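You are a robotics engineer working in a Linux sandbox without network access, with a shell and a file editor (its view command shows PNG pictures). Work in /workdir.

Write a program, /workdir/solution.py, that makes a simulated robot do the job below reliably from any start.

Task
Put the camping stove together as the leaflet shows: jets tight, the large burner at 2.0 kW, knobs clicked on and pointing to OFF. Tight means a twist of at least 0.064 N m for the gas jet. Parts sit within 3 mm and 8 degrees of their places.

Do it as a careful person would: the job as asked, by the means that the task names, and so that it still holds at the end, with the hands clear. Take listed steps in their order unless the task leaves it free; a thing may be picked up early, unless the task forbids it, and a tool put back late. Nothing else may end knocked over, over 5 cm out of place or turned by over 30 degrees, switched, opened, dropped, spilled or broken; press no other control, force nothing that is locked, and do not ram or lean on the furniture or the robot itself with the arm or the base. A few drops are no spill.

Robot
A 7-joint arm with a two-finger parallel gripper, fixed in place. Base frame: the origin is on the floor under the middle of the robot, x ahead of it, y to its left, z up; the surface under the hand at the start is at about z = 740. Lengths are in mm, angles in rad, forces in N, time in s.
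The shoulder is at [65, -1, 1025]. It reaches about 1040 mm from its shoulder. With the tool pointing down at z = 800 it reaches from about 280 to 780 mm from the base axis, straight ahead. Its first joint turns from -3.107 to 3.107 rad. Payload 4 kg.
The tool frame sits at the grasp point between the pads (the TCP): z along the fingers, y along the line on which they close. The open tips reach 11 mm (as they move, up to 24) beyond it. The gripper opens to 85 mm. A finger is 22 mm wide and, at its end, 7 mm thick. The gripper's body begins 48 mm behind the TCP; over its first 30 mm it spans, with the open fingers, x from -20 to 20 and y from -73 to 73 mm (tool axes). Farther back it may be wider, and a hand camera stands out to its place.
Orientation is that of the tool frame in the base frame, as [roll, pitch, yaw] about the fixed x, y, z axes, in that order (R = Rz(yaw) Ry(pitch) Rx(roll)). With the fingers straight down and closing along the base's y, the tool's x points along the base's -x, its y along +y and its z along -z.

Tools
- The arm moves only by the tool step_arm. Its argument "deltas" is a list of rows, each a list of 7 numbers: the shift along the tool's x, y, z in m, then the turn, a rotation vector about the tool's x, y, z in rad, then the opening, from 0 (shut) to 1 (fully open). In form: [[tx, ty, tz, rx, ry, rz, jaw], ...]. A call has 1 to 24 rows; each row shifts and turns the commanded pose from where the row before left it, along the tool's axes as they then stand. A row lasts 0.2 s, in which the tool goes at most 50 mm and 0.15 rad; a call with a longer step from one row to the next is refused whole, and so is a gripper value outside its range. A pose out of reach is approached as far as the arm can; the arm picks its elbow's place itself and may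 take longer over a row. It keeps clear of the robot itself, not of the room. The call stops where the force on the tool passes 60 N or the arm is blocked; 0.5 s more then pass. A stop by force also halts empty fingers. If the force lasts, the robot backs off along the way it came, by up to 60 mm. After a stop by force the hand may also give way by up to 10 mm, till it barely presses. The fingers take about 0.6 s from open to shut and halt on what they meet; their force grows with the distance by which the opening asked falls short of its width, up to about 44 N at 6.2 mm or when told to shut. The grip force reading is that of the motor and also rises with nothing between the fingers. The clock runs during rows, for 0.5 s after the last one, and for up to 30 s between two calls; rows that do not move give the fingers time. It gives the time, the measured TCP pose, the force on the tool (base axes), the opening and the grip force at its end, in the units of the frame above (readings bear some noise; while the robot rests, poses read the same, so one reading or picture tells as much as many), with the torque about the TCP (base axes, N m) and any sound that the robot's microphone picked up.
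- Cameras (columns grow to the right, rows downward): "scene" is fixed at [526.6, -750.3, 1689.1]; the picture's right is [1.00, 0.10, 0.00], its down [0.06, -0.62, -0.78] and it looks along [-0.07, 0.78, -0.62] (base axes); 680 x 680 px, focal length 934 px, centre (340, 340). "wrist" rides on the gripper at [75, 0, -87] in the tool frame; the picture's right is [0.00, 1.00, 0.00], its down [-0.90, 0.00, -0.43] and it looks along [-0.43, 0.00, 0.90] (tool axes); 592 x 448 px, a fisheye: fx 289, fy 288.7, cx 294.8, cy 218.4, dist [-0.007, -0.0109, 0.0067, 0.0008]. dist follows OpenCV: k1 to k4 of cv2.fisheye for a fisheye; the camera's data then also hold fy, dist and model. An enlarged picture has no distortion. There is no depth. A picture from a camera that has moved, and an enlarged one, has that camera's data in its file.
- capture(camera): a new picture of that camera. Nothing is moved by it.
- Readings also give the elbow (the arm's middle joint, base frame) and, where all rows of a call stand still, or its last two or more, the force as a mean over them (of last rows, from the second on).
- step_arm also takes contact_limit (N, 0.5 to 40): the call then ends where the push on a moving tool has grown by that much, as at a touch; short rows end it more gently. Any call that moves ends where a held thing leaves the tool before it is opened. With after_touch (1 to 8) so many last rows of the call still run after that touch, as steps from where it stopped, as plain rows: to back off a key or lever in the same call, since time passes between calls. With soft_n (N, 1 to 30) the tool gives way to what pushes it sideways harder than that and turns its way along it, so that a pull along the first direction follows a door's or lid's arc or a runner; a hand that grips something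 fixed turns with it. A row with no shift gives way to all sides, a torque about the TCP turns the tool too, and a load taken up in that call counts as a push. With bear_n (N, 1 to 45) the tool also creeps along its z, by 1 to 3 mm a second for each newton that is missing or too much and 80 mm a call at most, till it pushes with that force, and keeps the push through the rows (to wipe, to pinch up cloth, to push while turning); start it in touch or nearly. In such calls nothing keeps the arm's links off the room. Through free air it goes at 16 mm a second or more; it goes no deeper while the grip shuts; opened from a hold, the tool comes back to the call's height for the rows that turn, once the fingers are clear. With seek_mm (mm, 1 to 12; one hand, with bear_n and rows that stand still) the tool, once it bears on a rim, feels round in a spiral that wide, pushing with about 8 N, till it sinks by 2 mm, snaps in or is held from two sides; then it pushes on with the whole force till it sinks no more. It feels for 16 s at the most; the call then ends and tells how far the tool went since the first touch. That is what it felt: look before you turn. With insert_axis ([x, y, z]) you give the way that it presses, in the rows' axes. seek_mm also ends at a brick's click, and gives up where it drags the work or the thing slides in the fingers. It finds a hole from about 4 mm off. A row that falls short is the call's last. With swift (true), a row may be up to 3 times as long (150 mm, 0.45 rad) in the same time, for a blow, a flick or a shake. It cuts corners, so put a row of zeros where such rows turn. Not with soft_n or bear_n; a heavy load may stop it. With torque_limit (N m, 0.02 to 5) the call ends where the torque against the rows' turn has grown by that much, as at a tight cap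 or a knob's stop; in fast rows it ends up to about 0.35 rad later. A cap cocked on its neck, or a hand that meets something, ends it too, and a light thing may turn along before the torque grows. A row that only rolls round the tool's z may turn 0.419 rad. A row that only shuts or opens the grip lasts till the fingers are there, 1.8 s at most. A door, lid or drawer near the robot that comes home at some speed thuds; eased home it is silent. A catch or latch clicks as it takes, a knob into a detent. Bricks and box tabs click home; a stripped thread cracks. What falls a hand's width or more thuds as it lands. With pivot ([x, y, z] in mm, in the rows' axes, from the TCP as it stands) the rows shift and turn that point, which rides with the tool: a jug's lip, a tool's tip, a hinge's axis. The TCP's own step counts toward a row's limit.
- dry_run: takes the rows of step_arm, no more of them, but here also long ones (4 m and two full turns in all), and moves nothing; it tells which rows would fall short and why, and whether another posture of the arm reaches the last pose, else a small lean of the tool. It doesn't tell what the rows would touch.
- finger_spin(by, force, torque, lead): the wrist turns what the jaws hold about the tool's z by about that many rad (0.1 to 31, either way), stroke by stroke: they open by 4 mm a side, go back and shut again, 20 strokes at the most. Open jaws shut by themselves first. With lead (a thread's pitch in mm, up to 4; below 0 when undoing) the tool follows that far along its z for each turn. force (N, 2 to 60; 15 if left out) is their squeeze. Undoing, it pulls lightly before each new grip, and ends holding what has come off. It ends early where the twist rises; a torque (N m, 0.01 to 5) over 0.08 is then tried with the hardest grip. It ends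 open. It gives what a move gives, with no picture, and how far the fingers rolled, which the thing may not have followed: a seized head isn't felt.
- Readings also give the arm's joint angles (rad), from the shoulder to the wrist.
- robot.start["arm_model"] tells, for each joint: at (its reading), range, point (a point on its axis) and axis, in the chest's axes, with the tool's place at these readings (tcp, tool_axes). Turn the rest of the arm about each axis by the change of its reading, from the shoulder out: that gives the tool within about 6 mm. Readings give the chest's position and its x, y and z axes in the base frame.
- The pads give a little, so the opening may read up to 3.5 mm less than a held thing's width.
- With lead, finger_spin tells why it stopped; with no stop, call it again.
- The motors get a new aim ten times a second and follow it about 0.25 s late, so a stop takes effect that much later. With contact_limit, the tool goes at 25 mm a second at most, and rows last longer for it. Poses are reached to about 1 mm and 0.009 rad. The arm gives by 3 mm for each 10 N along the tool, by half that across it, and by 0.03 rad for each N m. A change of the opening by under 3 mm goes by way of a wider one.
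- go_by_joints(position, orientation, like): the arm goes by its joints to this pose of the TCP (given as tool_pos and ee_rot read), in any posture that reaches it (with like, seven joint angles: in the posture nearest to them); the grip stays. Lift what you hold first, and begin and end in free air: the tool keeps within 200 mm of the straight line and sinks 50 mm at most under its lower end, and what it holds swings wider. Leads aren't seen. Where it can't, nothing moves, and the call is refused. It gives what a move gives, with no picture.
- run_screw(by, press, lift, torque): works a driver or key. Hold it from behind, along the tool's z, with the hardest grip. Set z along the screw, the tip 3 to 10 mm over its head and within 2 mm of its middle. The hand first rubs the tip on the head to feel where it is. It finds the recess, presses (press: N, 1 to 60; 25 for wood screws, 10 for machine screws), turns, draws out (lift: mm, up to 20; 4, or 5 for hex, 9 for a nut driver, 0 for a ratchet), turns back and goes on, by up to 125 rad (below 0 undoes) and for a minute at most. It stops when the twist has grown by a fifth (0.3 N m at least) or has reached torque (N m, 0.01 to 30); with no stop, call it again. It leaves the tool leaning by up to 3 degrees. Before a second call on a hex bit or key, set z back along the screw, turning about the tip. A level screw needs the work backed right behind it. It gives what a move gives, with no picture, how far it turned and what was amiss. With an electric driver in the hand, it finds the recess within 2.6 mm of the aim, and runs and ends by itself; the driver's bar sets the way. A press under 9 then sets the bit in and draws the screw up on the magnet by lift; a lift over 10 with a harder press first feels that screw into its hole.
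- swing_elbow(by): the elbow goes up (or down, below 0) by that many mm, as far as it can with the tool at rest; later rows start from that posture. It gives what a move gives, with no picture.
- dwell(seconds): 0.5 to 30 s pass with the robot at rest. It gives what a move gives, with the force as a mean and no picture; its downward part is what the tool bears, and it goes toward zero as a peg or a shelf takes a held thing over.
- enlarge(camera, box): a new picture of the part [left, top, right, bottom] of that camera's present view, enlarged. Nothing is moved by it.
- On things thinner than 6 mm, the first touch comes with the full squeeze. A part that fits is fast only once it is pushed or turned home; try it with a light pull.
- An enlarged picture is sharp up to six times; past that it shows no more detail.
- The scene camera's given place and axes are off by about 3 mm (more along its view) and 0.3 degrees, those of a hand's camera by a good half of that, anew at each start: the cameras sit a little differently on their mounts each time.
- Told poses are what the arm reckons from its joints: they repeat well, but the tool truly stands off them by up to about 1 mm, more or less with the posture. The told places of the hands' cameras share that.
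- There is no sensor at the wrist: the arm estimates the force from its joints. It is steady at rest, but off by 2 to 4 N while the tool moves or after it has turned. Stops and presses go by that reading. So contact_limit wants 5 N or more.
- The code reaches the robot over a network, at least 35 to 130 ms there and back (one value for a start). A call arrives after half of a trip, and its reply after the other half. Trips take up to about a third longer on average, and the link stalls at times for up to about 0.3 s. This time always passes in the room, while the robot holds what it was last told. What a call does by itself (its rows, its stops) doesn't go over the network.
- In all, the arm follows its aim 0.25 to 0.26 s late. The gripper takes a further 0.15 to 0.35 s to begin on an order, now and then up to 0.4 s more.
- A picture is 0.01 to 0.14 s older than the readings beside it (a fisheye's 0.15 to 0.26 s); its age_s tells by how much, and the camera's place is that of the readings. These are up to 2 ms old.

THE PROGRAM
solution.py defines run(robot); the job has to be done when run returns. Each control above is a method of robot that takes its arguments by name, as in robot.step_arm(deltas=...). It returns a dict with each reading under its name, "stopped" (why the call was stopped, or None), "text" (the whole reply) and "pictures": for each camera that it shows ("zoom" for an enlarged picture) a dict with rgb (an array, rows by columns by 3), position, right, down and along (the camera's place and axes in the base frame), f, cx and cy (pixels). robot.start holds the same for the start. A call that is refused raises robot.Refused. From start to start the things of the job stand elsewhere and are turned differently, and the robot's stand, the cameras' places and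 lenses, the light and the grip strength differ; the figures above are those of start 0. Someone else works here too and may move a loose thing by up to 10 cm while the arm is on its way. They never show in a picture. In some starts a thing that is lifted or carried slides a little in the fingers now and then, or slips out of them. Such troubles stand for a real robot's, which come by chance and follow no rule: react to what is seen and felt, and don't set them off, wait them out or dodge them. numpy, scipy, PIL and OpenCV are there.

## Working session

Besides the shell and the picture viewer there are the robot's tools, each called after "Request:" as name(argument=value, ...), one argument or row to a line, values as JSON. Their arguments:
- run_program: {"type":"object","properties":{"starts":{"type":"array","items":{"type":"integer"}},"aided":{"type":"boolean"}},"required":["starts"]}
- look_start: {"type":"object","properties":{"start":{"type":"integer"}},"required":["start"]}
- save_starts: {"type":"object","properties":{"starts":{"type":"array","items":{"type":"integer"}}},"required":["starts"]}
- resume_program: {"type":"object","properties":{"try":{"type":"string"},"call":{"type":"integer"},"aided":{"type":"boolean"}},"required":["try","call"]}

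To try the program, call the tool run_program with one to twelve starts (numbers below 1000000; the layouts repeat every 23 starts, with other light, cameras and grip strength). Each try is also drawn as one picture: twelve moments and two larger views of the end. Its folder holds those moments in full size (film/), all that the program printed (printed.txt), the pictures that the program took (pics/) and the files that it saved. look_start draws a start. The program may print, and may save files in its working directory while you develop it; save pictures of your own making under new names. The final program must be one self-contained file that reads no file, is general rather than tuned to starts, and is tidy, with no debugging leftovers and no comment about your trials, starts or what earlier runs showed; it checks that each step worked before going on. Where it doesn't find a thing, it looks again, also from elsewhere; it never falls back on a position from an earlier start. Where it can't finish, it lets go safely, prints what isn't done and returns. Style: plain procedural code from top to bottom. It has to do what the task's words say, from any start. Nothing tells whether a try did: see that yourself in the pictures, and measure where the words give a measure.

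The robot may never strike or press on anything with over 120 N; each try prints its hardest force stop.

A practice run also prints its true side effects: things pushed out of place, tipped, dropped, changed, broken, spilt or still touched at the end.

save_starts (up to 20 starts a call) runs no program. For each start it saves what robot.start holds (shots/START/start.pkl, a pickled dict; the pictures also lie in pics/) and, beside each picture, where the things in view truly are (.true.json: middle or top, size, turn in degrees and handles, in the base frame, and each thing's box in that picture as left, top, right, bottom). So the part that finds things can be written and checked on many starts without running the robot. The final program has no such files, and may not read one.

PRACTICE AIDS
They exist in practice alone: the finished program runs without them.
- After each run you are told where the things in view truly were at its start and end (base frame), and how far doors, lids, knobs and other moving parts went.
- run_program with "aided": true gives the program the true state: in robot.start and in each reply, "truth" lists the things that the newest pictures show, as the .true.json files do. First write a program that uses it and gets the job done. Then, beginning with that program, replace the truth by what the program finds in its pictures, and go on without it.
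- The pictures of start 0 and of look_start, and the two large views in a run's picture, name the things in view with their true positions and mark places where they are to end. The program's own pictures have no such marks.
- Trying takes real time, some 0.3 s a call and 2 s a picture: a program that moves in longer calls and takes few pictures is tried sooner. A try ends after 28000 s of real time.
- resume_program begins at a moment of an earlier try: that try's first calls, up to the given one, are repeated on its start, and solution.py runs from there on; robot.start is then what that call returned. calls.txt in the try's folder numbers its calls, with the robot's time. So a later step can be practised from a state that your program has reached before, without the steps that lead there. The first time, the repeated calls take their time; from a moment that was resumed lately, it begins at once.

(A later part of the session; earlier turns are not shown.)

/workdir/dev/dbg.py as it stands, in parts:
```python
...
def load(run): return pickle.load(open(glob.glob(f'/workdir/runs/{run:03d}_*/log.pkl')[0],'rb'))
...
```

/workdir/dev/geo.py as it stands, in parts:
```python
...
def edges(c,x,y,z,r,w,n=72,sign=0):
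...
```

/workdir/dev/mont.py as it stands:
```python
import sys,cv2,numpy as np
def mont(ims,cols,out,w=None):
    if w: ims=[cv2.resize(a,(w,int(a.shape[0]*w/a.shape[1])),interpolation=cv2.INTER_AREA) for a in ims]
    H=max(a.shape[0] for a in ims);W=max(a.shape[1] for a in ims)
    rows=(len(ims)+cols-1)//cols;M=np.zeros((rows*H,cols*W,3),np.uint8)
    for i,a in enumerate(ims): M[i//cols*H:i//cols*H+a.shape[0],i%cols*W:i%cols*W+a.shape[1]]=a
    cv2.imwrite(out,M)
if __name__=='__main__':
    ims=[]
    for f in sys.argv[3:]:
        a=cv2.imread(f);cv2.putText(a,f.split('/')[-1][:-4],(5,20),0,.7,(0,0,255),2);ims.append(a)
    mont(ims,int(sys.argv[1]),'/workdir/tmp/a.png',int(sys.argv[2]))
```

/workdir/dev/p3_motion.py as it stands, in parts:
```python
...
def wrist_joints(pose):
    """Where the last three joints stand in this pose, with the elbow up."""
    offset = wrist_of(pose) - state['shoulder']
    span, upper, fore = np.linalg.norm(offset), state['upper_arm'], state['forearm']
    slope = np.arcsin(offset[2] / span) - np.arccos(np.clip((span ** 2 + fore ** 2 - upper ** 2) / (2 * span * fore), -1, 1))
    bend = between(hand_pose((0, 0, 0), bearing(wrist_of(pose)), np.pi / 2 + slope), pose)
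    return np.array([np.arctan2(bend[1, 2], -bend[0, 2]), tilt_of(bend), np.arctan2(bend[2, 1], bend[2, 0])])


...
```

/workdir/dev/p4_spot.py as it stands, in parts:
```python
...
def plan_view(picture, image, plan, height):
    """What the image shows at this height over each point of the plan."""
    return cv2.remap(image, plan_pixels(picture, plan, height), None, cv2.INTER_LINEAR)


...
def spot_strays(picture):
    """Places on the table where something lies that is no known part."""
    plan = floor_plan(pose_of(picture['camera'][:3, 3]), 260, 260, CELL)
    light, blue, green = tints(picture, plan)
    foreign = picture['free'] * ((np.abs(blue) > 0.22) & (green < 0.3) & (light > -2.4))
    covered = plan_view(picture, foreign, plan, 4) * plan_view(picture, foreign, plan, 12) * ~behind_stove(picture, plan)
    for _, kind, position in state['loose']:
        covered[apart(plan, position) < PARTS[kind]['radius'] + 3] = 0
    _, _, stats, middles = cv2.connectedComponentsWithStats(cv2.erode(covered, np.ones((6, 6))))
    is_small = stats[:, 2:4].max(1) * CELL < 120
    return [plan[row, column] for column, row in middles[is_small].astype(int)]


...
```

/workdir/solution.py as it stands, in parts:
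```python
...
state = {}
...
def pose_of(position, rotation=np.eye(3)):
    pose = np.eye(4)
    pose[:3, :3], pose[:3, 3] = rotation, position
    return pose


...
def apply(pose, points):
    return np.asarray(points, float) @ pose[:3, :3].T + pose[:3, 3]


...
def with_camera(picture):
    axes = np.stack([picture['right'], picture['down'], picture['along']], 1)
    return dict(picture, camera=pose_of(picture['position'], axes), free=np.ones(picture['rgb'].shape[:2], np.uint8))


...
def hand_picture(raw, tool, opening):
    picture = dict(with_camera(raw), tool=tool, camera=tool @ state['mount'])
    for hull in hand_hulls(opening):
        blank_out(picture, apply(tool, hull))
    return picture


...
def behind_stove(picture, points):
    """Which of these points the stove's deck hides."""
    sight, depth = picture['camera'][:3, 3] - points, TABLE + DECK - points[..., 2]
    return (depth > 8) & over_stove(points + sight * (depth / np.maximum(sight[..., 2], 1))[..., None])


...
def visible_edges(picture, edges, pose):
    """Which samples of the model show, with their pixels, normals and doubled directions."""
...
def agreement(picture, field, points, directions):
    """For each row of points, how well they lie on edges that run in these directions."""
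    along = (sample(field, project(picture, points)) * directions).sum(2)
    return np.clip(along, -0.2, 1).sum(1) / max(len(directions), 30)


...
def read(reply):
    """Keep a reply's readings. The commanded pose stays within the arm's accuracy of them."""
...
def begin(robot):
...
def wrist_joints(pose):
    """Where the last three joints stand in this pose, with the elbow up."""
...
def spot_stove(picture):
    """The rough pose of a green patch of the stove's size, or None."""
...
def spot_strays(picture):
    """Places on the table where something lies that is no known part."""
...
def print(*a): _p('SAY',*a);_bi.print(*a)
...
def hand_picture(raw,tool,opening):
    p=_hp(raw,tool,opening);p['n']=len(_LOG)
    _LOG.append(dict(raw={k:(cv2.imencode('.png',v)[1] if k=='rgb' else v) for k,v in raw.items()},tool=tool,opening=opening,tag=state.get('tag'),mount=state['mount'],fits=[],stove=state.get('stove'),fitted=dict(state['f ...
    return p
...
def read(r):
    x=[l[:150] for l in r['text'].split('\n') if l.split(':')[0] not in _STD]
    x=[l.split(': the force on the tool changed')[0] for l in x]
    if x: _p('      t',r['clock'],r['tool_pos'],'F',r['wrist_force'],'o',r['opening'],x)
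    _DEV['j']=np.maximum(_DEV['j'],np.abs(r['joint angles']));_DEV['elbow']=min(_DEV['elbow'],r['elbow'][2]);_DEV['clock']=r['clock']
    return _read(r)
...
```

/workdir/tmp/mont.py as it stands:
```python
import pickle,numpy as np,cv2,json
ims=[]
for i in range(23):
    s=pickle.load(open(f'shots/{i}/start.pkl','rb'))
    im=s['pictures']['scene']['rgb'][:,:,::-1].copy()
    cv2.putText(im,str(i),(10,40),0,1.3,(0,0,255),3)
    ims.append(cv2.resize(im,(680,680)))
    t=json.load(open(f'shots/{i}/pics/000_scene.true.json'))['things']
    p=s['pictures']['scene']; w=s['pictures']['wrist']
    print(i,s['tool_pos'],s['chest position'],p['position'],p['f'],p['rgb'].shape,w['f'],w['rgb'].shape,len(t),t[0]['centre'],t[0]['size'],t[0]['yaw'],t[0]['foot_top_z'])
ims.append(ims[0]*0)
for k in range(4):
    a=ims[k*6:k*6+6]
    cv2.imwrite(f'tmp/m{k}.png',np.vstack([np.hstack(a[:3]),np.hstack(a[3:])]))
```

```bash
cd /workdir && cat dev/p5_*.py dev/p6_*.py
```

```text
# ------------------------------------------------------------------ choosing a grip
# Obstacles are upright posts: x, y, radius, top.

def posts(pose, points, radius):
    return [(x, y, radius, z) for x, y, z in apply(pose, points)]


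def part_posts(kind, pose):
    if kind == 'tray':
        return posts(pose, ring(54.5, 7)[:, :3], 1.5) + posts(pose, [(0, 0, PARTS[kind]['height'])], 17.5)
    if kind == 'support':
        along, top = np.linspace(-66, 66, 27), [PARTS[kind]['height']]
        return posts(pose, np.vstack([ring(66, 24)[:, :3], grid(along, [0], top), grid([0], along, top)]), 3)
    return posts(pose, [(0, 0, PARTS[kind]['height'])], PARTS[kind]['radius'])


def stove_posts():
    stove = state['stove']
    deck = grid(np.linspace(BODY[0] + 12, BODY[2] - 12, 25), np.linspace(BODY[1] + 12, BODY[3] - 12, 14), [0])
    found = posts(stove, deck, 14) + posts(stove, [(x, y, 8) for x, y in grommets()], 8.5)
    for y, top, radius in ((IGNITER_Y, IGNITER_TOP, 3.5), (SPINDLE_Y, SPINDLE_TOP, 3), (0, STUD_TOP, 2.5), (0, 6, 12)):
        found += posts(stove, grid((-BURNER_X, BURNER_X), [y], [top]), radius)
    for (kind, _), pose in state['fitted'].items():
        found += part_posts(kind, stove @ pose)
    return found


def obstacles(but=None):
    """All that stands on the table, but for the part at this place."""
    loose = [(there, PARTS[kind]['radius'], PARTS[kind]['height']) for _, kind, there in state['loose']]
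    loose += [(there, PARTS[kind]['radius'], 2 * PARTS[kind]['radius']) for kind, there in state['fallen'].items()]
    return np.array(stove_posts() + state['leaflet'] + [(*there[:2], radius + 2, TABLE + height)
                    for there, radius, height in loose if but is None or apart(there, but) > 15])


def part_points(kind):
    """Points, in its own frame, on the ends of the cylinder that covers a part."""
    part = PARTS[kind]
    underside = [ring(radius, 0) for radius in np.arange(part['radius'], 0, -8)]
    return np.vstack(underside + [ring(part['radius'], part['height'])])[::2, :3]


def hand_points(opening):
    """Points, in the tool frame, on the fingers, the gripper's body, the camera and the wrist."""
    sections = finger_sections(opening)
    sections = np.vstack([np.linspace(a, b, 4) for a, b in zip(sections, sections[1:])])
    fingers = [grid((-x, 0, x), (-outer, -inner, inner, outer), [z]) for x, inner, outer, z in sections]
    across = np.linspace(-1, 1, 7)
    return np.vstack(fingers + [grid((-20, 20), 60 * across, [-48]), grid((-62, -45, 62, 85), 22 * across, [-81]),
                                grid((-62, 103), 22 * across, (-105, -130)), grid((-48, 95), 45 * across, (-150, -180)),
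                                grid((-45, 45), (-45, 0, 45), np.arange(-360, -200, 30))])


def gaps_to(points, around):
    """How far each point lies beside and over each of the posts near by."""
    low, high = points.min(0) - 12, points.max(0) + 12
    x, y, radius, _ = around.T
    near = (x + radius > low[0]) & (x - radius < high[0]) & (y + radius > low[1]) & (y - radius < high[1])
    x, y, radius, top = around[near].T
    return np.hypot(points[:, :1] - x, points[:, 1:2] - y) - radius, points[:, 2:] - top


def clearance(points, around):
    """The room between the points and the table and posts; below 0 inside them."""
    beside, over = gaps_to(points, around)
    return min(np.maximum(beside, 2.5 * over).min(initial=12), 4 * (points[:, 2].min() - table_top()))


def grip_pose(kind, heading, lean, aside=0.0):
    """The tool in the frame of the part that it holds, `aside` from the part's axis."""
    part, axes = PARTS[kind], hand_pose((0, 0, 0), heading, lean)
    edge = np.clip(14 * lean, -7, 7)  # leaning pads take the part near their lower corner
    tips = aside * outward(heading) + [0, 0, part['hold'] + (11 - abs(edge)) * abs(np.sin(lean))] + edge * axes[:3, 0]
    return pose_of(tips - tip_reach(part['width']) * axes[:3, 2], axes[:3, :3])


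def ease(tool, points, around, rise):
    """How well the hand gets down to this pose from `rise` over it; -inf if it cannot."""
    spare, (twist, bend, roll) = spare_reach(raised(tool, rise)), np.abs(wrist_joints(tool))
    is_bent_well = bend > 0.3 and wrist_joints(raised(tool, rise))[1] < MOST_BEND
    if spare < 4 or radius_of(wrist_of(tool)) < NEAREST or twist > 1.3 or twist + roll > 2.8 or not is_bent_well:
        return -np.inf
    room = clearance(apply(tool, points), around)
    if room < 0.8:
        return -np.inf
    failures = sum(np.linalg.norm((tool - other)[:3] * (40, 40, 40, 1)) < 25 for other in state['failed'])
    return -12 / room - 0.06 * max(0, 20 - spare) - 0.12 * roll ** 2 - 2 * twist ** 2 - 3 * failures


def choose_grip(kind, pose, seat, least_lean, most_lean):
    """A grip with room and reach at the part and at its seat: the tool's poses at both, or None."""
    part, around = PARTS[kind], obstacles(but=middle_of(kind, pose))
    headings = np.radians(np.arange(0, 360, 90 if kind == 'support' else 10))
    keyed = kind in ('tray', 'knob')
    taking, leaving = hand_points(part['width'] + TAKE_GAP), hand_points(part['width'] + LEAVE_GAP)
    best, choice = -np.inf, None
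    for lean in sorted(np.arange(least_lean, most_lean, 0.06), key=abs):
        for aside in (-21 - 8 * abs(lean), -38, -54) if kind == 'support' else (0,):
            cost = 5 * abs(lean) + 4 * max(0, -lean) - 0.06 * aside
            if -cost - 1 < best:
                continue
            grips = [grip_pose(kind, heading, lean, aside) for heading in headings]
            here = np.array([ease(pose @ grip, taking, around, 30) for grip in grips])
            there = np.array([ease(seat @ grip, leaving, around, part['entry'] + 10) for grip in grips])
            i, j = [np.argmax(here + there)] * 2 if keyed else (np.argmax(here), np.argmax(there))
            if here[i] + there[j] - cost > best:
                best, choice = here[i] + there[j] - cost, (pose @ grips[i], seat @ grips[j])
    return choice


def width_across(kind, grip):
    """How wide a part is between the pads; `grip` is its pose in the tool frame."""
    return PARTS[kind]['height' if abs(grip[1, 2]) > 0.7 else 'width']


def lowered_to(place, tool, kind, grip):
    """The tool, shifted so that the part is over the place and either it or a finger is on the table."""
    lowest = apply(tool, np.vstack([hand_points(width_across(kind, grip)), apply(grip, part_points(kind))]))[:, 2].min()
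    x, y, _ = middle_of(kind, tool @ grip)
    return pose_of(place[:3, 3] - (x, y, lowest)) @ tool


def holds_on(kind, pose, headings, leans):
    """Tool poses that take hold of a fallen part, each with a mark for its firmness."""
    if kind == 'support':
        for heading, lean, aside in grid(np.arange(4) * PERIOD[kind], leans, (-28, -44)):
            yield pose @ grip_pose(kind, heading, lean, aside), 0.06 * aside
        return
    downhill = np.arctan2(pose[1, 2], pose[0, 2])
    for heading, lean, aside, depth in grid(downhill + headings, leans, (-9, -4, 0, 4, 9), (2, 4, 6)):
        tool = hand_pose(middle_of(kind, pose), heading, lean)
        if not 0.2 < abs(tool[:3, 1] @ pose[:3, 2]) < 0.97:
            reach = tip_reach(width_across(kind, between(tool, pose)))
            yield tool @ pose_of((aside, 0, depth - reach)), 0.5 * depth - 0.05 * aside ** 2


def choose_turn(kind, pose, place):
    """A grip on a fallen part that sets it down at the place as nearly upright as there is room for, or None."""
    part, around = PARTS[kind], obstacles(but=middle_of(kind, pose))
    topple = np.arctan2(2 * part['radius'], part['height'])  # tilted by less, it falls back on its foot
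    tilts, losses = (0, topple - 0.2, topple, np.pi / 2, np.pi - topple, np.pi), (0, 8, 50, 40, 90, 80)
    leans, headings = np.arange(-0.9, 1.15, 0.1), np.radians(np.arange(0, 360, 30))
    points = hand_points(part['width'] + LEAVE_GAP)
    ends = []
    for lean in leans:
        tips = place[:3, 3] + (0, 0, max(1 + 11 * abs(np.sin(lean)), part['radius'] - 6))
        tools = [hand_pose(tips, yaw_of(place) + heading, lean) @ pose_of((0, 0, -24)) for heading in headings]
        ends.append(max(((ease(tool, points, around, 30), tool) for tool in tools), key=lambda end: end[0]))
    best, choice = -np.inf, None
    for taking, firmness in holds_on(kind, pose, headings, leans):
        grip = between(taking, pose)
        here = ease(taking, hand_points(width_across(kind, grip) + TAKE_GAP), around, 30) + firmness
        for there, leaving in ends:
            score = here + there - np.interp(tilt_of(leaving @ grip), tilts, losses)
            if score > best:
                best, choice = score, (taking, lowered_to(place, leaving, kind, grip))
    return choice


def low_way(goal):
    """A way for the held part to the goal that stays just over the table and what stands on it."""
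    around, margin = obstacles(), 12 + 0.1 * PARTS[state['held']]['radius']
    points = np.vstack([hand_points(state['opening'])[::2], apply(state['grip'], part_points(state['held']))])
    start, end = polar(state['aim'], state['joints'][6]), polar(goal)

    def lifted(pose):
        world = apply(pose, points)
        beside, over = gaps_to(world, around)
        return pose[2, 3] + margin - over[beside < 9].min(initial=world[:, 2].min() - table_top())

    ways = []
    for pull in (0, 50, 100, 150):
        middle = (start + end) / 2
        middle[0] = max(middle[0] - pull, min(start[0], end[0]) - 60)
        stops = np.vstack([[start], *[divided(a, b, 14, 0.08) for a, b in ((start, middle), (middle, end))]])
        needed = np.array([lifted(from_polar(stop)) for stop in stops])
        between_stops = np.abs(np.subtract.outer(*[np.arange(len(stops))] * 2))
        stops[:, 2] = (needed - 20 * np.maximum(between_stops - 1, 0)).max(1)
        ways.append((np.sum(stops[:, 2] - min(start[2], end[2]) + 30) + 2 * pull, stops))
    return [start, *min(ways, key=lambda way: way[0])[1], end]


def carry(goal):
    sweep(low_way(goal), goal, 18)


def free_place(kind):
    """A free place on the table beside the stove, in easy reach and near the hand."""
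    stove, (x, y, radius, top) = state['stove'], obstacles().T
    front = BODY[1] - 57 + PARTS[kind]['radius']
    places = apply(stove, grid(np.arange(-450, 460, 10), np.arange(front, BODY[3] - 60, 10), [-DECK]))
    gaps = np.hypot(places[:, :1] - x, places[:, 1:2] - y) - radius - PARTS[kind]['radius']
    room, gaps = (gaps - 0.6 * np.minimum(top - table_top(), 70)).min(1), gaps.min(1)
    spare = np.array([spare_reach(hand_pose(place + (0, 0, 100), 0)) for place in places])
    way = np.linalg.norm(places - state['tool'][:3, 3], axis=1)
    best = np.argmax(np.minimum(room, 40) + 0.3 * np.minimum(spare, 30) - 0.02 * way - 1000 * (gaps < 10))
    if gaps[best] < 10:
        raise Trouble(f'there is no free place for the {kind}')
    return upright(*places[best], bearing(places[best]))


def choose_detour(kind, pose):
    """The tool's poses that take a part and set it on a free place, or None."""
    place = free_place(kind)
    return choose_grip(kind, pose, place, -0.6, 1.1) or choose_turn(kind, pose, place)


def seat_of(kind, side):
    """Where a part belongs, in the stove's frame."""
    return upright(side * BURNER_X, SPINDLE_Y if kind == 'knob' else 0, PARTS[kind]['seat'],
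                   np.pi / 4 if kind == 'support' else np.pi / 2)


# ------------------------------------------------------------------ measuring

def find_stove():
    """Spot the stove in the scene picture, else with the hand camera from several places."""
    pictures = [look_at_scene()]
    for angle in (None, 0.8, 0.0, -0.8, 1.6):
        if angle is not None:
            travel(hand_pose(state['shoulder'] + 400 * outward(angle) + (0, 0, 40), angle, 0.45))
            pictures = [look_around(), look_at_scene()]
        for picture in pictures:
            pose = spot_stove(picture)
            if pose is not None:
                state['stove'] = pose
                return
    raise DeadEnd('the stove was not found')


def calibrate():
    """Fit the stove's pose and the hand camera's mount together, to views from all sides."""
    edges, pictures, pairs, spread = stove_edges(), [], [], (10, 10, 2, 0, 0, 0.02)
    for x, y, z, roll, lean in ((0, -30, 130, 1.9, 0), (-40, -50, 90, 0.9, 0.2), (0, -60, 100, 0, 0.55),
                                (40, -50, 90, -0.9, -0.1), (0, -30, 110, -1.9, 0)):
        position = apply(state['stove'], (x, y, z))
        travel(within_reach(hand_pose(position, bearing(position) + roll, lean), 10))
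        picture = look(apply(state['stove'], (x, -20, 0)), 125)
        pose, quality = fit([picture], edges, state['stove'], spread)
        if quality > 0.45:
            pictures.append(picture)
            pairs.append(match_edges(picture, edges, pose, 0.4)[0])
            state['stove'], spread = upright(*pose[:2, 3], TABLE + DECK, yaw_of(pose)), (4, 4, 2, 0, 0, 0.01)
    if len(pictures) < 3:
        raise Trouble('the stove could not be measured')

    def unpack(values):
        values = values * (2, 2, 2, 0.004, 0.004, 0.004, 8, 8, 1, 0.05)
        return pose_of(values[:3], turned(values[3:6])) @ state['mount'], state['stove'] @ upright(*values[6:])

    def residuals(values):
        mount, stove = unpack(values)
        for picture in pictures:
            picture['camera'] = picture['tool'] @ mount
        return np.concatenate([misfit(*each, stove) for each in zip(pictures, pairs)] + [values / 2] * 32)

    state['mount'], state['stove'] = unpack(least_squares(residuals, np.zeros(10), loss='soft_l1').x)


def survey(places=(-390, -130, 130, 390), y=-90):
    """Look over the table from these places along the stove, and note what lies there."""
    stove, pictures = state['stove'], []
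    for x in sorted(places, reverse=bool(between(stove, state['tool'])[0, 3] > 0)):
        pose = hand_pose((0, 0, 0), yaw_of(stove) + (np.pi if x < 0 else 0), 0.2)
        pose[:3, 3] = apply(stove, (x, y, 330)) - apply(pose, state['mount'][:3, 3])
        travel(within_reach(pose, 20))
        pictures.append(look_around())
        note_parts(pictures[-1], floor_plan(stove @ upright(x, -50, 0), 330, 360, CELL))
    return pictures


def fit_part(picture, kind, guess, spread):
    """The pose of a part that is about at the guess, or None if the picture does not show it there."""
    is_standing = tilt_of(guess) < 1.2
    turn = 0 if is_standing and key_edges(kind) is None else 0.04
    edges = part_edges(kind) if is_standing else body_edges(kind)
    fits = [fit([picture], edges, guess, (*spread, turn), pose_of(guess[:3, 3])) for _ in range(3)]
    pose, quality = max(fits, key=lambda found: found[1])
    return pose if quality > 0.45 else None


def measure_again(kind, pose, spread):
    """Measure a part from close by. One that the stove hides is taken to be where it was."""
    picture = look_at_part(kind, pose)
    is_hidden = len(visible_edges(picture, part_edges(kind), pose)[0]) < 22
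    return pose if is_hidden else fit_part(picture, kind, pose, spread)


def find_standing(kind, toward):
    """Measure a part of this kind that stands on the table, near this point if possible; or None."""
    surveys = [((-500, -260, -10, 260, 500), -170), ((-390, -130, 130, 390), -30)]
    for _ in range(14):
        known = [entry for entry in state['loose'] if entry[1] == kind]
        if not known:
            if not surveys:
                break
            survey(*surveys.pop(0))
            continue
        position = max(known, key=lambda entry: min(entry[0], 0.7) - apart(entry[2], toward) / 1e4)[2]
        forget_part(position)
        view_from_above(position, 190 + PARTS[kind]['height'])
        note_parts(look_around(), floor_plan(pose_of(position), 240, 240, CELL))
        near = [there for _, other, there in state['loose'] if other == kind and np.linalg.norm(there - position) < 25]
        guess = upright(*(near + [position])[0][:2], table_top())
        picture = look_at_part(kind, guess)
        guess, _ = fit([picture], round_edges(kind), guess, (2, 2, 0.5, 0, 0, 0))
        pose = fit_part(picture, kind, best_yaw(picture, kind, guess), (0.7, 0.7, 0.5, 0, 0))
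        if pose is not None:
            return pose
        state['loose'] = [entry for entry in state['loose'] if not any(entry[2] is there for there in near)]
        state['clues'] += [(kind, there) for there in near]
    return None


def resting_poses(kind, point):
    """Ways in which a part may have come to rest round a point: pairs of an attitude and its positions."""
    cell, half = 2.0, SEARCH + 110
    ground = np.full((int(2 * half / cell),) * 2, table_top(), np.float32)
    for x, y, radius, top in sorted(stove_posts(), key=lambda post: post[3]):
        middle = np.rint(((x, y) - point[:2] + half) / cell).astype(int)
        cv2.circle(ground, middle.tolist(), int(max(radius, 5) / cell), float(top), -1)
    step, steepest = (np.pi / 24, 1.2) if kind in ('tray', 'support') else (np.pi / 12, 3.2)
    places = grid(*[np.arange(-SEARCH, SEARCH + 1, 3)] * 2, [0]) + (*point[:2], 0)
    for tilt in np.arange(0, steepest, step):
        for heading in np.linspace(0, 2 * np.pi, max(1, round(2 * np.pi * np.sin(tilt) / step)), endpoint=False):
            attitude = pose_of((0, 0, 0), turned(tilt * outward(heading))) @ upright(0, 0, -PARTS[kind]['height'] / 2)
            hull = apply(attitude, part_points(kind))
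            under = sample(ground, (places[:, None, :2] + hull[:, :2] - point[:2] + half) / cell)
            high, low = (under - hull[:, 2]).max(1), np.percentile(under, 25, axis=1) - hull[:, 2].min()
            low -= 2 + 0.3 * PARTS[kind]['radius'] * abs(np.sin(2 * tilt))
            yield attitude, np.vstack([np.c_[places[:, :2], high - sunk][high - sunk > low] for sunk in range(0, 56, 5)])


def likely_poses(pictures, kind, point):
    """The resting poses that agree best with the pictures, no two of them alike."""
    edges, scored, likely = body_edges(kind), [], []
    fields = [blurred_field(picture, pose_of(point), 1.5) for picture in pictures]
    for attitude, positions in resting_poses(kind, point):
        score = np.zeros(len(positions))
        for picture, field in zip(pictures, fields):
            shown, _, _, directions = visible_edges(dict(picture, free=picture['free'] | 1), edges, pose_of(point) @ attitude)
            some = np.linspace(0, len(shown) - 1, min(len(shown), 45)).astype(int)
            score += agreement(picture, field, positions[:, None] + apply(attitude, edges[shown[some], :3]), directions[some])
            kept = np.argsort(-score)[:len(score) // 6]
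            score, positions = score[kept], positions[kept]
        scored += [(value, pose_of(position) @ attitude) for value, position in zip(score, positions[:30])]
    for _, pose in sorted(scored, key=lambda entry: -entry[0]):
        if len(likely) < 12 and all(np.linalg.norm((pose - other)[:3, 2:] * (12, 1)) > 9 for other in likely):
            likely.append(pose)
    return likely


def settle(pictures, kind, guess):
    """Fit a part near a resting pose. Gives the evidence for it, the pose and the picture that shows it best."""
    part, edges = PARTS[kind], body_edges(kind)
    tip = min(0.1, 3 / part['radius'])
    pose, _ = fit(pictures, edges, guess, (1.5, 1.5, 2, tip, tip, 0), guess @ upright(0, 0, part['height'] / 2))
    shares = np.array([fit([picture], edges, pose, (0.4, 0.4, 0.4, 0, 0, 0))[1] for picture in pictures])
    evidence = (shares - 0.55) @ [len(visible_edges(picture, edges, pose)[0]) for picture in pictures]
    for (other, _), seat in state['fitted'].items():
        if other == kind and np.linalg.norm(middle_of(kind, pose) - middle_of(kind, state['stove'] @ seat)) < 14:
            evidence = -np.inf
    return evidence, pose, pictures[np.argmax(shares)]


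def fit_fallen(pictures, kind, point):
    """The pose, in whatever attitude, of a part that the pictures show near the point; or None."""
    pictures = sorted(pictures, key=lambda each: behind_stove(each, ring(SEARCH, TABLE, TOP, *point[:2])[:, :3]).sum())
    for picture in pictures:
        if kind.endswith(('jet', 'crown')):
            picture['free'] &= near_brass(picture)
        find_edges(picture)
    (_, high, _), (_, low, _) = PARTS[kind]['rims'][:2]
    found = [settle(pictures, kind, guess) for guess in likely_poses(pictures, kind, point)]
    for _, pose, _ in sorted(found, key=lambda entry: -entry[0])[:3]:
        guesses = [pose] if kind in ('tray', 'support') else [pose, flipped(pose, (high + low) / 2)]
        found += [settle(pictures, kind, guess) for guess in guesses]
    evidence, pose, picture = max(found, key=lambda entry: entry[0])
    if evidence < 5:
        return None
    if kind == 'tube' and pose[2, 2] < 0:  # both of its ends are alike
        pose = flipped(pose, PARTS[kind]['height'] / 2)
    return best_yaw(picture, kind, pose)


def find_fallen(kind, place):
    point = np.array([*place[:2], table_top() + DECK * over_stove(place) + 10])
    return fit_fallen(look_from_three_sides(point, SEARCH + PARTS[kind]['radius'] + 10), kind, point)


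def search_widely(kind):
    """Look for a fallen part wherever something unknown lies or one of its kind has been, and then round about."""
    clues = [place for other, place in state['clues'] if other == kind] + [state['stove'][:3, 3]]
    strays = [place for picture in survey((-500, -260, 0, 260, 500), -130) for place in spot_strays(picture)]
    shifts = sorted(grid(*[1.8 * SEARCH * np.arange(-2, 3)] * 2, [0]), key=np.linalg.norm)
    places = sorted(strays + clues, key=lambda place: apart(place, clues[0]))
    searched = []
    for place in places + [clue + shift for clue in clues[:2] for shift in shifts]:
        is_new = all(apart(place, other) > SEARCH / 2 for other in searched)
        if is_new and is_on_table(place) and between(state['stove'], pose_of(place))[1, 3] < BODY[3] + 20:
            searched.append(place)
            pose = find_fallen(kind, place)
            if pose is not None:
                return pose
    raise DeadEnd(f'no loose {kind} was found')


def locate(kind, toward):
    """The pose of a loose part of this kind: of one that has fallen, else of one toward this point."""
    pose = None
    if kind in state['fallen']:
        state['clues'].insert(0, (kind, state['fallen'][kind]))
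        pose = find_fallen(kind, state['fallen'][kind])
    pose = find_standing(kind, toward) if pose is None else pose
    pose = search_widely(kind) if pose is None else pose
    note_place(kind, pose)
    return pose


def measure_stove(point=(0, -20, 0), radius=170, spread=1.5):
    """Measure the stove anew round this point of it, past the part in the fingers."""
    picture = look(apply(state['stove'], point), radius)
    if state['held'] not in (None, 'support'):
        blank_out(picture, apply(state['tool'] @ state['grip'], part_points(state['held'])))
    pose, quality = fit([picture], stove_edges(), state['stove'], (spread, spread, 0.5, 0, 0, spread / 500),
                        state['stove'] @ upright(*point))
    if quality > 0.3:
        state['stove'] = pose
    return quality > 0.3


def check_stove():
    """Make sure that the stove stands where it is thought to, and find it again if not."""
    for spread in (3, 10, 10):
        view_from_above(apply(state['stove'], (0, -30, 0)), 240)
        if measure_stove(spread=spread):
            return
        find_stove()
    raise DeadEnd('the stove could not be measured')


def measure_grip():
    """Measure how the part sits in the fingers now: it may have slid or tipped between the pads."""
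    kind, tool = state['held'], state['tool']
    guess = tool @ state['grip']
    picture, frame = look_at_part(kind, guess), pose_of(apply(tool, (0, 0, 15)), tool[:3, :3])
    twist = 0 if key_edges(kind) is None else 0.01
    pose, quality = fit([picture], part_edges(kind), guess, (0.4, 0.4, 0.3, 0.005, 0.01, twist), frame)
    slid, better = fit([picture], part_edges(kind), guess, (3, 0.5, 3, 0.01, 0.1, 3 * twist), frame)
    if better > quality + 0.07:
        pose, quality = slid, better
    if quality < 0.35 or tilt_of(between(guess, pose)) > 0.2:
        raise Trouble(f'the {kind} does not sit well in the fingers')
    state['grip'] = between(tool, pose)
```

```bash
cd /workdir && cat dev/p7_*.py
```

```text
# ------------------------------------------------------------------ handling a part

def sink_to(goal, step):
    """Feel down to the goal, and on after a touch that gives way. Gives the height that is left."""
    left = np.inf
    while True:
        touched = feel_to(goal, 7, step)
        before, left = left, state['tool'][2, 3] - goal[2, 3]
        if not touched or left < 2.5 or before - left < 1:
            return left


def backed_off(tool, kind, pose, gap):
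    """The tool, drawn up along its pads till the finger tips are this far over the part."""
    tips = apply(tool, hand_points(width_across(kind, between(tool, pose))))[:, 2].min()
    up = (0, 0, 1) - tool[2, 1] * tool[:3, 1]
    return pose_of((apply(pose, part_points(kind))[:, 2].max() - tips + gap) * up) @ tool


def pick(kind, pose, tool):
    """Take the part that is at this pose, with the tool at that one."""
    grip = between(tool, pose)
    state['failed'].append(tool)
    state['jaw'] = width_across(kind, grip) + TAKE_GAP
    travel(within_reach(backed_off(tool, kind, pose, 14)))
    pose = measure_again(kind, pose, (1.5, 1.5, 1, 0, 0))
    if pose is None:
        raise Trouble(f'the {kind} is no longer where it was seen')
    tool = pose @ np.linalg.inv(grip)
    go_straight(within_reach(backed_off(tool, kind, pose, 8)))
    if sink_to(tool, 4) > 2:
        raise Trouble(f'the fingers met something beside the {kind}')
    set_jaw(0)
    if abs(state['opening'] - width_across(kind, grip)) > 3:
        set_jaw(width_across(kind, grip) + TAKE_GAP)
        raise Trouble(f'the fingers missed the {kind}')
    gripped = measure_again(kind, pose, (1.2, 1.2, 0.7, 0.005, 0.005))
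    state.update(held=kind, width=state['opening'], grip=between(state['tool'], pose if gripped is None else gripped))
    if feel_to(raised(state['aim'], 12), 12, 4):
        release()
        raise Trouble(f'the {kind} is stuck')
    state['failed'].pop()
    state['fallen'].pop(kind, None)
    forget_part(middle_of(kind, pose))


def release():
    kind, state['held'] = state['held'], None
    set_jaw(state['width'] + LEAVE_GAP)
    go_straight(within_reach(backed_off(state['aim'], kind, state['aim'] @ state['grip'], 22)), 12)


def put_down(tool):
    """Bring the held part over the place that this pose gives it, and let go when it touches the table."""
    carry(within_reach(raised(tool, 15)))
    room = apply(tool, hand_points(state['width']))[:, 2].min() - table_top()
    sink_to(raised(tool, 0.5 - min(room, 25)), 2.5)
    note_place(state['held'], state['tool'] @ state['grip'])
    release()


def tool_for(place, planned):
    """The tool's pose that brings the held part to this place, headed about as planned."""
    turn = wrap(yaw_of(planned) - yaw_of(place @ np.linalg.inv(state['grip'])))
    if state['held'] in PERIOD:
        turn = PERIOD[state['held']] * round(turn / PERIOD[state['held']])
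    return place @ upright(0, 0, 0, turn) @ np.linalg.inv(state['grip'])


def press_knob(goal):
    down = state['aim'][:3, :3].T @ (0, 0, -1)
    for force in (12, 12, 18, 26):
        if not state['has_snapped']:
            rest(8, bear_n=force, insert_axis=down.tolist())
    if not state['has_snapped'] and state['tool'][2, 3] > goal[2, 3] + 1:
        raise Trouble('the knob does not click on')


def put_on(kind, side, planned):
    """Carry the held part over its seat, measure both, and slide it on."""
    part, seat = PARTS[kind], seat_of(kind, side)
    if kind.endswith(('crown', 'cap')):
        below = state['fitted'][STEPS[STEPS.index((kind, side)) - 2]]
        seat[:2, 3] += 0.6 * (below[:2, 3] - seat[:2, 3])
    for attempt, miss in enumerate(((0, 0), (0, 0), (1.2, 0), (-1.2, 0), (0, 1.2), (0, -1.2))):
        hover = raised(tool_for(state['stove'] @ seat, planned), part['entry'] + 22)
        hover[:3, 3] -= 14 * outward(yaw_of(hover))
        (go_straight if attempt else carry)(within_reach(hover))
        measure_grip()
        if not (measure_stove(seat[:3, 3] * (1, 1, 0), part['view']) or measure_stove()):
            raise Trouble('the stove is not where it was')
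        goal = tool_for(pose_of(apply(upright(0, 0, 0, yaw_of(planned)), (*miss, 0))) @ state['stove'] @ seat, planned)
        go_straight(raised(goal, part['entry'] + 7), 10)
        state['has_snapped'] = False
        if sink_to(raised(goal, -1.5), 1.8) < part['entry'] - 1.5:
            if kind == 'knob':
                press_knob(goal)
            return
        go_straight(raised(state['aim'], 8), 4)
    raise Trouble(f'the {kind} does not go on')


def tighten_jet(side):
    """Take the jet anew, as straight from above as the arm reaches, and screw it down."""
    centre = (state['stove'] @ seat_of('jet', side))[:3, 3]
    for lean in np.arange(0, 0.3, 0.01):
        tool = pose_of(centre + (0, 0, 3)) @ grip_pose('jet', bearing(centre), lean)
        if spare_reach(tool) > 4:
            break
    set_jaw(PARTS['jet']['width'] + LEAVE_GAP)
    go_straight(within_reach(raised(tool, 16)))
    if sink_to(tool, 3) > 2:
        raise Trouble('the fingers do not get round the jet')
    for _ in range(4):
        reply = read(call('finger_spin', by=26, torque=TWIST, lead=PITCH))
        is_tight = 'torque asked' in (reply['stopped'] or '')
        if is_tight:
            break
    state['jaw'] = state['opening']
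    go_straight(within_reach(raised(state['aim'], 32)), 12)
    go_straight(within_reach(raised(tool, 32)))
    if not is_tight:
        raise Trouble('the jet does not get tight')


def is_seated(kind, side, pose):
    if pose is None:
        return False
    error = between(state['stove'] @ seat_of(kind, side), pose)
    turns = 2 * np.pi / PERIOD.get(kind, np.inf)
    is_aligned = abs(wrap(turns * yaw_of(error))) <= turns * ANGLE_TOLERANCE
    return np.linalg.norm(error[:3, 3]) < PLACE_TOLERANCE and tilt_of(error) < ANGLE_TOLERANCE and is_aligned


def confirm_seat(kind, side):
    """Measure a part on its seat, in doubt from more sides. It counts as fitted only if it sits right."""
    seat = state['stove'] @ seat_of(kind, side)
    state['fitted'].pop((kind, side), None)
    note_place(kind, seat)
    pose = fit_part(look_at_part(kind, seat), kind, seat, (1, 1, 1.5, 0.02, 0.02))
    if not is_seated(kind, side, pose):
        check_stove()
        pose = find_fallen(kind, seat[:3, 3])
    if is_seated(kind, side, pose):
        state['fitted'][kind, side] = between(state['stove'], pose)
        del state['fallen'][kind]
    return (kind, side) in state['fitted']


def let_go():
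    """After a mishap: set down what is still in the fingers, and note where the part must be."""
    kind, state['held'] = state['held'], None
    if kind is None:
        return
    rest(3)
    place = state['tool'] @ state['grip']
    if state['opening'] > 1.5:
        state.update(held=kind, width=state['opening'])
        if feel_to(raised(state['aim'], 15), 12, 4):
            release()
        else:
            place, (roll, lean) = free_place(kind), polar(state['aim'])[3:]
            put_down(lowered_to(place, hand_pose((0, 0, 0), yaw_of(place) + roll, lean), kind, state['grip']))
    state['fallen'][kind] = middle_of(kind, place)


# ------------------------------------------------------------------ the job

def look_over_the_table():
    """Find the stove, calibrate the hand camera on it, and note the parts and the leaflet."""
    for _ in range(3):
        try:
            untwist()
            find_stove()
            calibrate()
            note_leaflet(survey())
            state['clues'] = [(kind, position) for _, kind, position in state['loose']]
            return
        except Trouble as trouble:
            print(f'Trying again: {trouble}.')
    raise DeadEnd('the table could not be looked over')


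def check_fitted():
    """Look at the fitted parts once more, from the last one down to the first that sits right on each burner."""
    check_stove()
    for side in (LEFT, RIGHT):
        for kind in [kind for kind, at in STEPS[::-1] if at == side and (kind, side) in state['fitted']]:
            view_from_above((state['stove'] @ seat_of(kind, side))[:3, 3], 200)
            if confirm_seat(kind, side) and kind not in ('knob', 'support'):
                break


def set_aside(kind, pose):
    """Set a part on a free place. If the hand cannot get at it, move its nearest neighbour instead."""
    grips, middle = choose_detour(kind, pose), middle_of(kind, pose)
    near = [(apart(there, middle) - PARTS[other]['radius'], other, there)
            for _, other, there in state['loose'] if 15 < apart(there, middle) < PARTS[other]['radius'] + 90]
    if grips is None and near:
        _, kind, there = min(near, key=lambda entry: entry[0])
        note_place(kind, pose_of(there))
        pose = find_standing(kind, there)
        grips = None if pose is None else choose_detour(kind, pose)
    if grips is None:
        raise Trouble(f'the hand cannot get at the {kind}')
    pick(kind, pose, grips[0])
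    put_down(grips[1])


def install(kind, side):
    """Fit a part. One that has fallen or is hard to reach is only set aside for now."""
    pose = locate(kind, apply(state['stove'], (side * 5000, 0, 0)))
    seat = state['stove'] @ seat_of(kind, side)
    if is_seated(kind, side, raised(pose, -1)):
        view_from(hand_pose(apply(seat, (0, 0, PARTS[kind]['height'] + 45)), bearing(seat[:3, 3])))
    else:
        grips = stands_on_table(pose) and choose_grip(kind, pose, seat, -0.24, 0.25 if kind in ('jet', 'knob') else 0.7)
        if not grips:
            set_aside(kind, pose)
            if over_stove(pose[:3, 3]):
                check_fitted()
            return
        pick(kind, pose, grips[0])
        put_on(kind, side, grips[1])
        note_place(kind, seat)
        release()
    if kind == 'jet':
        tighten_jet(side)
    if not confirm_seat(kind, side):
        raise Trouble(f'the {kind} does not sit right')


def open_steps():
    return [step for step in STEPS if step not in state['fitted']]


def assemble():
    """Work through the steps in their order, going back to any whose part has left its seat."""
    attempts, is_in_doubt = dict.fromkeys(STEPS, 0), False
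    while open_steps():
        kind, side = open_steps()[0]
        attempts[kind, side] += 1
        is_covered = kind != 'knob' and ('support', side) in state['fitted']
        if attempts[kind, side] > 12 or is_covered:
            raise DeadEnd(f'the {kind} could not be fitted')
        try:
            let_go()
            untwist()
            if is_in_doubt:
                check_stove()
            install(kind, side)
            if not open_steps():
                check_fitted()
            is_in_doubt = False
        except Trouble as trouble:
            print(f'Trying again: {trouble}.')
            is_in_doubt = True


def withdraw():
    """Let go of anything that is held, and take the hand up and away."""
    for _ in range(3):
        try:
            let_go()
            angle = bearing(state['tool'][:3, 3])
            travel(hand_pose(state['shoulder'] + 400 * outward(angle), angle))
            return
        except Trouble as trouble:
            print(f'The hand is not clear yet: {trouble}.')


def run(robot):
    begin(robot)
    try:
        look_over_the_table()
        assemble()
    except DeadEnd as reason:
        print(f'Stopped: {reason}.')
    withdraw()
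    missing = [f"{'left' if side == LEFT else 'right'} {kind}" for kind, side in open_steps()]
    print('Not done: ' + ', '.join(missing) + '.' if missing else 'The stove is assembled.')
```

```bash
cd /workdir && cat dev/p[0-9]_*.py > solution.py && python3 -m pyflakes solution.py; awk 'length>120{print FILENAME":"FNR": "length}' dev/p[0-9]_*.py; python3 - <<'E'
import re,ast
src=open('/workdir/solution.py').read()
t=ast.parse(src)
names=[n.name for n in t.body if isinstance(n,(ast.FunctionDef,ast.ClassDef))]
for n in t.body:
    if isinstance(n,ast.Assign):
        for tg in n.targets:
            names+=[x.id for x in ast.walk(tg) if isinstance(x,ast.Name)]
print([n for n in names if len(re.findall(r'\b'+n+r'\b',src))<2])
print([n for n in set(names) if names.count(n)>1])
print(re.findall(r'open\(|truth|pickle|import .*',src))
E
python3 -m pycodestyle --max-line-length=120 solution.py 2>&1 | head -30
```

```text
dev/p3_motion.py:63: 125
dev/p4_spot.py:165: 121
dev/p6_measure.py:118: 121
dev/p6_measure.py:128: 126
dev/p6_measure.py:130: 126
[]
[]
['import cv2', 'import numpy as np', 'import least_squares', 'import cKDTree', 'import Rotation']
python3.13: No module named pycodestyle
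python3.13: No module named pyflakes
```

```bash
cd /workdir && mkdir -p dev/old/v20 && cp dev/p[0-9]_*.py dev/old/v20/ && python3 - <<'E'
def sub(f,a,b):
    s=open(f).read(); assert s.count(a)==1,(f,a,s.count(a)); open(f,'w').write(s.replace(a,b))
sub('dev/p3_motion.py',"""    slope = np.arcsin(offset[2] / span) - np.arccos(np.clip((span ** 2 + fore ** 2 - upper ** 2) / (2 * span * fore), -1, 1))
""","""    cosine = (span ** 2 + fore ** 2 - upper ** 2) / (2 * span * fore)
    slope = np.arcsin(offset[2] / span) - np.arccos(np.clip(cosine, -1, 1))
""")
sub('dev/p4_spot.py',"""    covered = plan_view(picture, foreign, plan, 4) * plan_view(picture, foreign, plan, 12) * ~behind_stove(picture, plan)
""","""    covered = plan_view(picture, foreign, plan, 4) * plan_view(picture, foreign, plan, 12)
    covered[behind_stove(picture, plan)] = 0
""")
sub('dev/p6_measure.py',"""            yield attitude, np.vstack([np.c_[places[:, :2], high - sunk][high - sunk > low] for sunk in range(0, 56, 5)])
""","""            heights = [high - sunk for sunk in range(0, 56, 5)]
            yield attitude, np.vstack([np.c_[places[:, :2], height][height > low] for height in heights])
""")
sub('dev/p6_measure.py',"""            shown, _, _, directions = visible_edges(dict(picture, free=picture['free'] | 1), edges, pose_of(point) @ attitude)
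            some = np.linspace(0, len(shown) - 1, min(len(shown), 45)).astype(int)
            score += agreement(picture, field, positions[:, None] + apply(attitude, edges[shown[some], :3]), directions[some])
""","""            whole = dict(picture, free=picture['free'] | 1)
            shown, _, _, directions = visible_edges(whole, edges, pose_of(point) @ attitude)
            some = np.linspace(0, len(shown) - 1, min(len(shown), 45)).astype(int)
            points = positions[:, None] + apply(attitude, edges[shown[some], :3])
            score += agreement(picture, field, points, directions[some])
""")
E
cat dev/p[0-9]_*.py > solution.py; awk 'length>120{print FILENAME":"FNR": "length}' solution.py
python3 - <<'E'
import symtable,builtins,ast
src=open('/workdir/solution.py').read()
top=symtable.symtable(src,'s','exec')
G={s.get_name() for s in top.get_symbols() if s.is_assigned() or s.is_imported() or s.is_namespace()}
def walk(t):
    for s in t.get_symbols():
        if s.is_global() and s.is_referenced() and s.get_name() not in G and not hasattr(builtins,s.get_name()): print('undefined',t.get_name(),s.get_name())
    for c in t.get_children(): walk(c)
walk(top)
for f in ast.parse(src).body:
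    if isinstance(f,ast.FunctionDef):
        st={n.id for n in ast.walk(f) if isinstance(n,ast.Name) and isinstance(n.ctx,ast.Store)}|{a.arg for a in f.args.args}
        ld={n.id for n in ast.walk(f) if isinstance(n,ast.Name) and isinstance(n.ctx,ast.Load)}
        u=st-ld-{'_'}
        if u: print('unused',f.name,u)
        sh=st&{n.name for n in ast.parse(src).body if isinstance(n,ast.FunctionDef)}
        if sh: print('shadow',f.name,sh)
E
python3 -c "import solution"; md5sum solution.py; cat tmp/t3.py | head -40
```

```text
b64183bf1894f59206b4deda44e293cf  solution.py
exec(open('dev/dbg.py').read())
for s in map(int,sys.argv[1:]):
    L=LL(int(os.environ['RUN']),s)
    for i,l in enumerate(L):
        f=l.get('fallen')
        if not f or (f['T'] is None and min([np.abs(f['point']-o[1])[:2].max() for o in f['truth']]+[999])>70 and i%4): continue
        if not f['kind'].endswith(('jet','crown','support')) and os.environ.get('ALL') is None: continue
        state.update(stove=l['stove'],fitted=l['fitted'] if isinstance(l['fitted'],dict) else {(k,d):p for k,d,p in l['fitted']});kind=f['kind'];h=PARTS[kind]['height'];t=time.time()
        T=fit_fallen([getpic(L[n]) for n in f['pics']],kind,f['point'])
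        d=lambda T:None if T is None else (apply(T,(0,0,h/2)).round(0).tolist(),round(np.degrees(tilt_of(T))))
        c=f['point'] if T is None else apply(T,(0,0,h/2))
        tr=sorted(f['truth'],key=lambda o:np.linalg.norm(c-o[1]))[:1]
        if (T is None)!=(f['T'] is None) or T is not None and (np.linalg.norm(c-tr[0][1])>3.2 or abs(d(T)[1]-tr[0][2])>4): print(s,i,kind,'old',d(f['T']),'new',d(T),[o[1:] for o in tr],'%.0fs'%(time.time()-t),flush=True)
```

```bash
cd /workdir && head -20 dev/dbg.py; RUN=18 timeout 500 python3 tmp/t3.py $(ls -d runs/018_start* | head -2 | sed 's/.*start//') 2>&1 | tail; md5sum solution.py; python3 - <<'E'
import pickle,glob,numpy as np,sys
sys.path.insert(0,'/workdir')
import solution as S
st=pickle.load(open(sorted(glob.glob('/workdir/shots/*/start.pkl'))[0],'rb'))
class R: start=st
S.begin(R)
p=S.with_camera(st['pictures']['scene']); S.state['stove']=S.spot_stove(p)
w=S.hand_picture(st['pictures']['wrist'],S.state['tool'],85)
print(len(S.spot_strays(w)), S.wrist_joints(S.state['tool']), st['joint angles'])
E
```

```text
import sys,pickle,time,glob,json,os
sys.path.insert(0,'/workdir/dev')
from mont import mont
for f in sorted(glob.glob('/workdir/dev/p[0-9]_*.py')): exec(compile(open(f).read(),f,'exec'))
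np.set_printoptions(suppress=True,precision=2,linewidth=170)
state.update(fitted={},failed=[],mount=np.eye(4))
def draw(pic,edges,pose,label=''):
    im=pic['rgb'][:,:,::-1].copy();im=(255*(im/255)**.7).astype(np.uint8);im[pic['free']==0,0]=120
    sh,px,_,_=visible_edges(pic,edges,pose);find_edges(pic)
    (P,F,N),_=match_edges(pic,edges,pose,.3)
    for u,v in px: cv2.circle(im,(int(round(u)),int(round(v))),2,(0,0,255),-1)
    if len(P):
        for u,v in project(pic,apply(pose,P)): cv2.circle(im,(int(round(u)),int(round(v))),2,(0,255,0),-1)
    cv2.putText(im,label,(5,25),0,.9,(255,255,0),2)
    return im
def desc(T): return '%s yaw %.1f tilt %.1f'%(T[:3,3],np.degrees(yaw_of(T)),np.degrees(tilt_of(T)))
def load(run): return pickle.load(open(glob.glob(f'/workdir/runs/{run:03d}_*/log.pkl')[0],'rb'))
def getpic(l,mount=None):
    state['mount']=l['mount'] if mount is None else mount
    return hand_picture(dict(l['raw'],rgb=cv2.imdecode(l['raw']['rgb'],1)),l['tool'],l['opening'])
b64183bf1894f59206b4deda44e293cf  solution.py
4 [-3.31717240e-04  1.33241718e+00  1.77467216e+00] [1.3, 0.339, -0.089, 1.471, 0.03, 1.333, 1.749]
```

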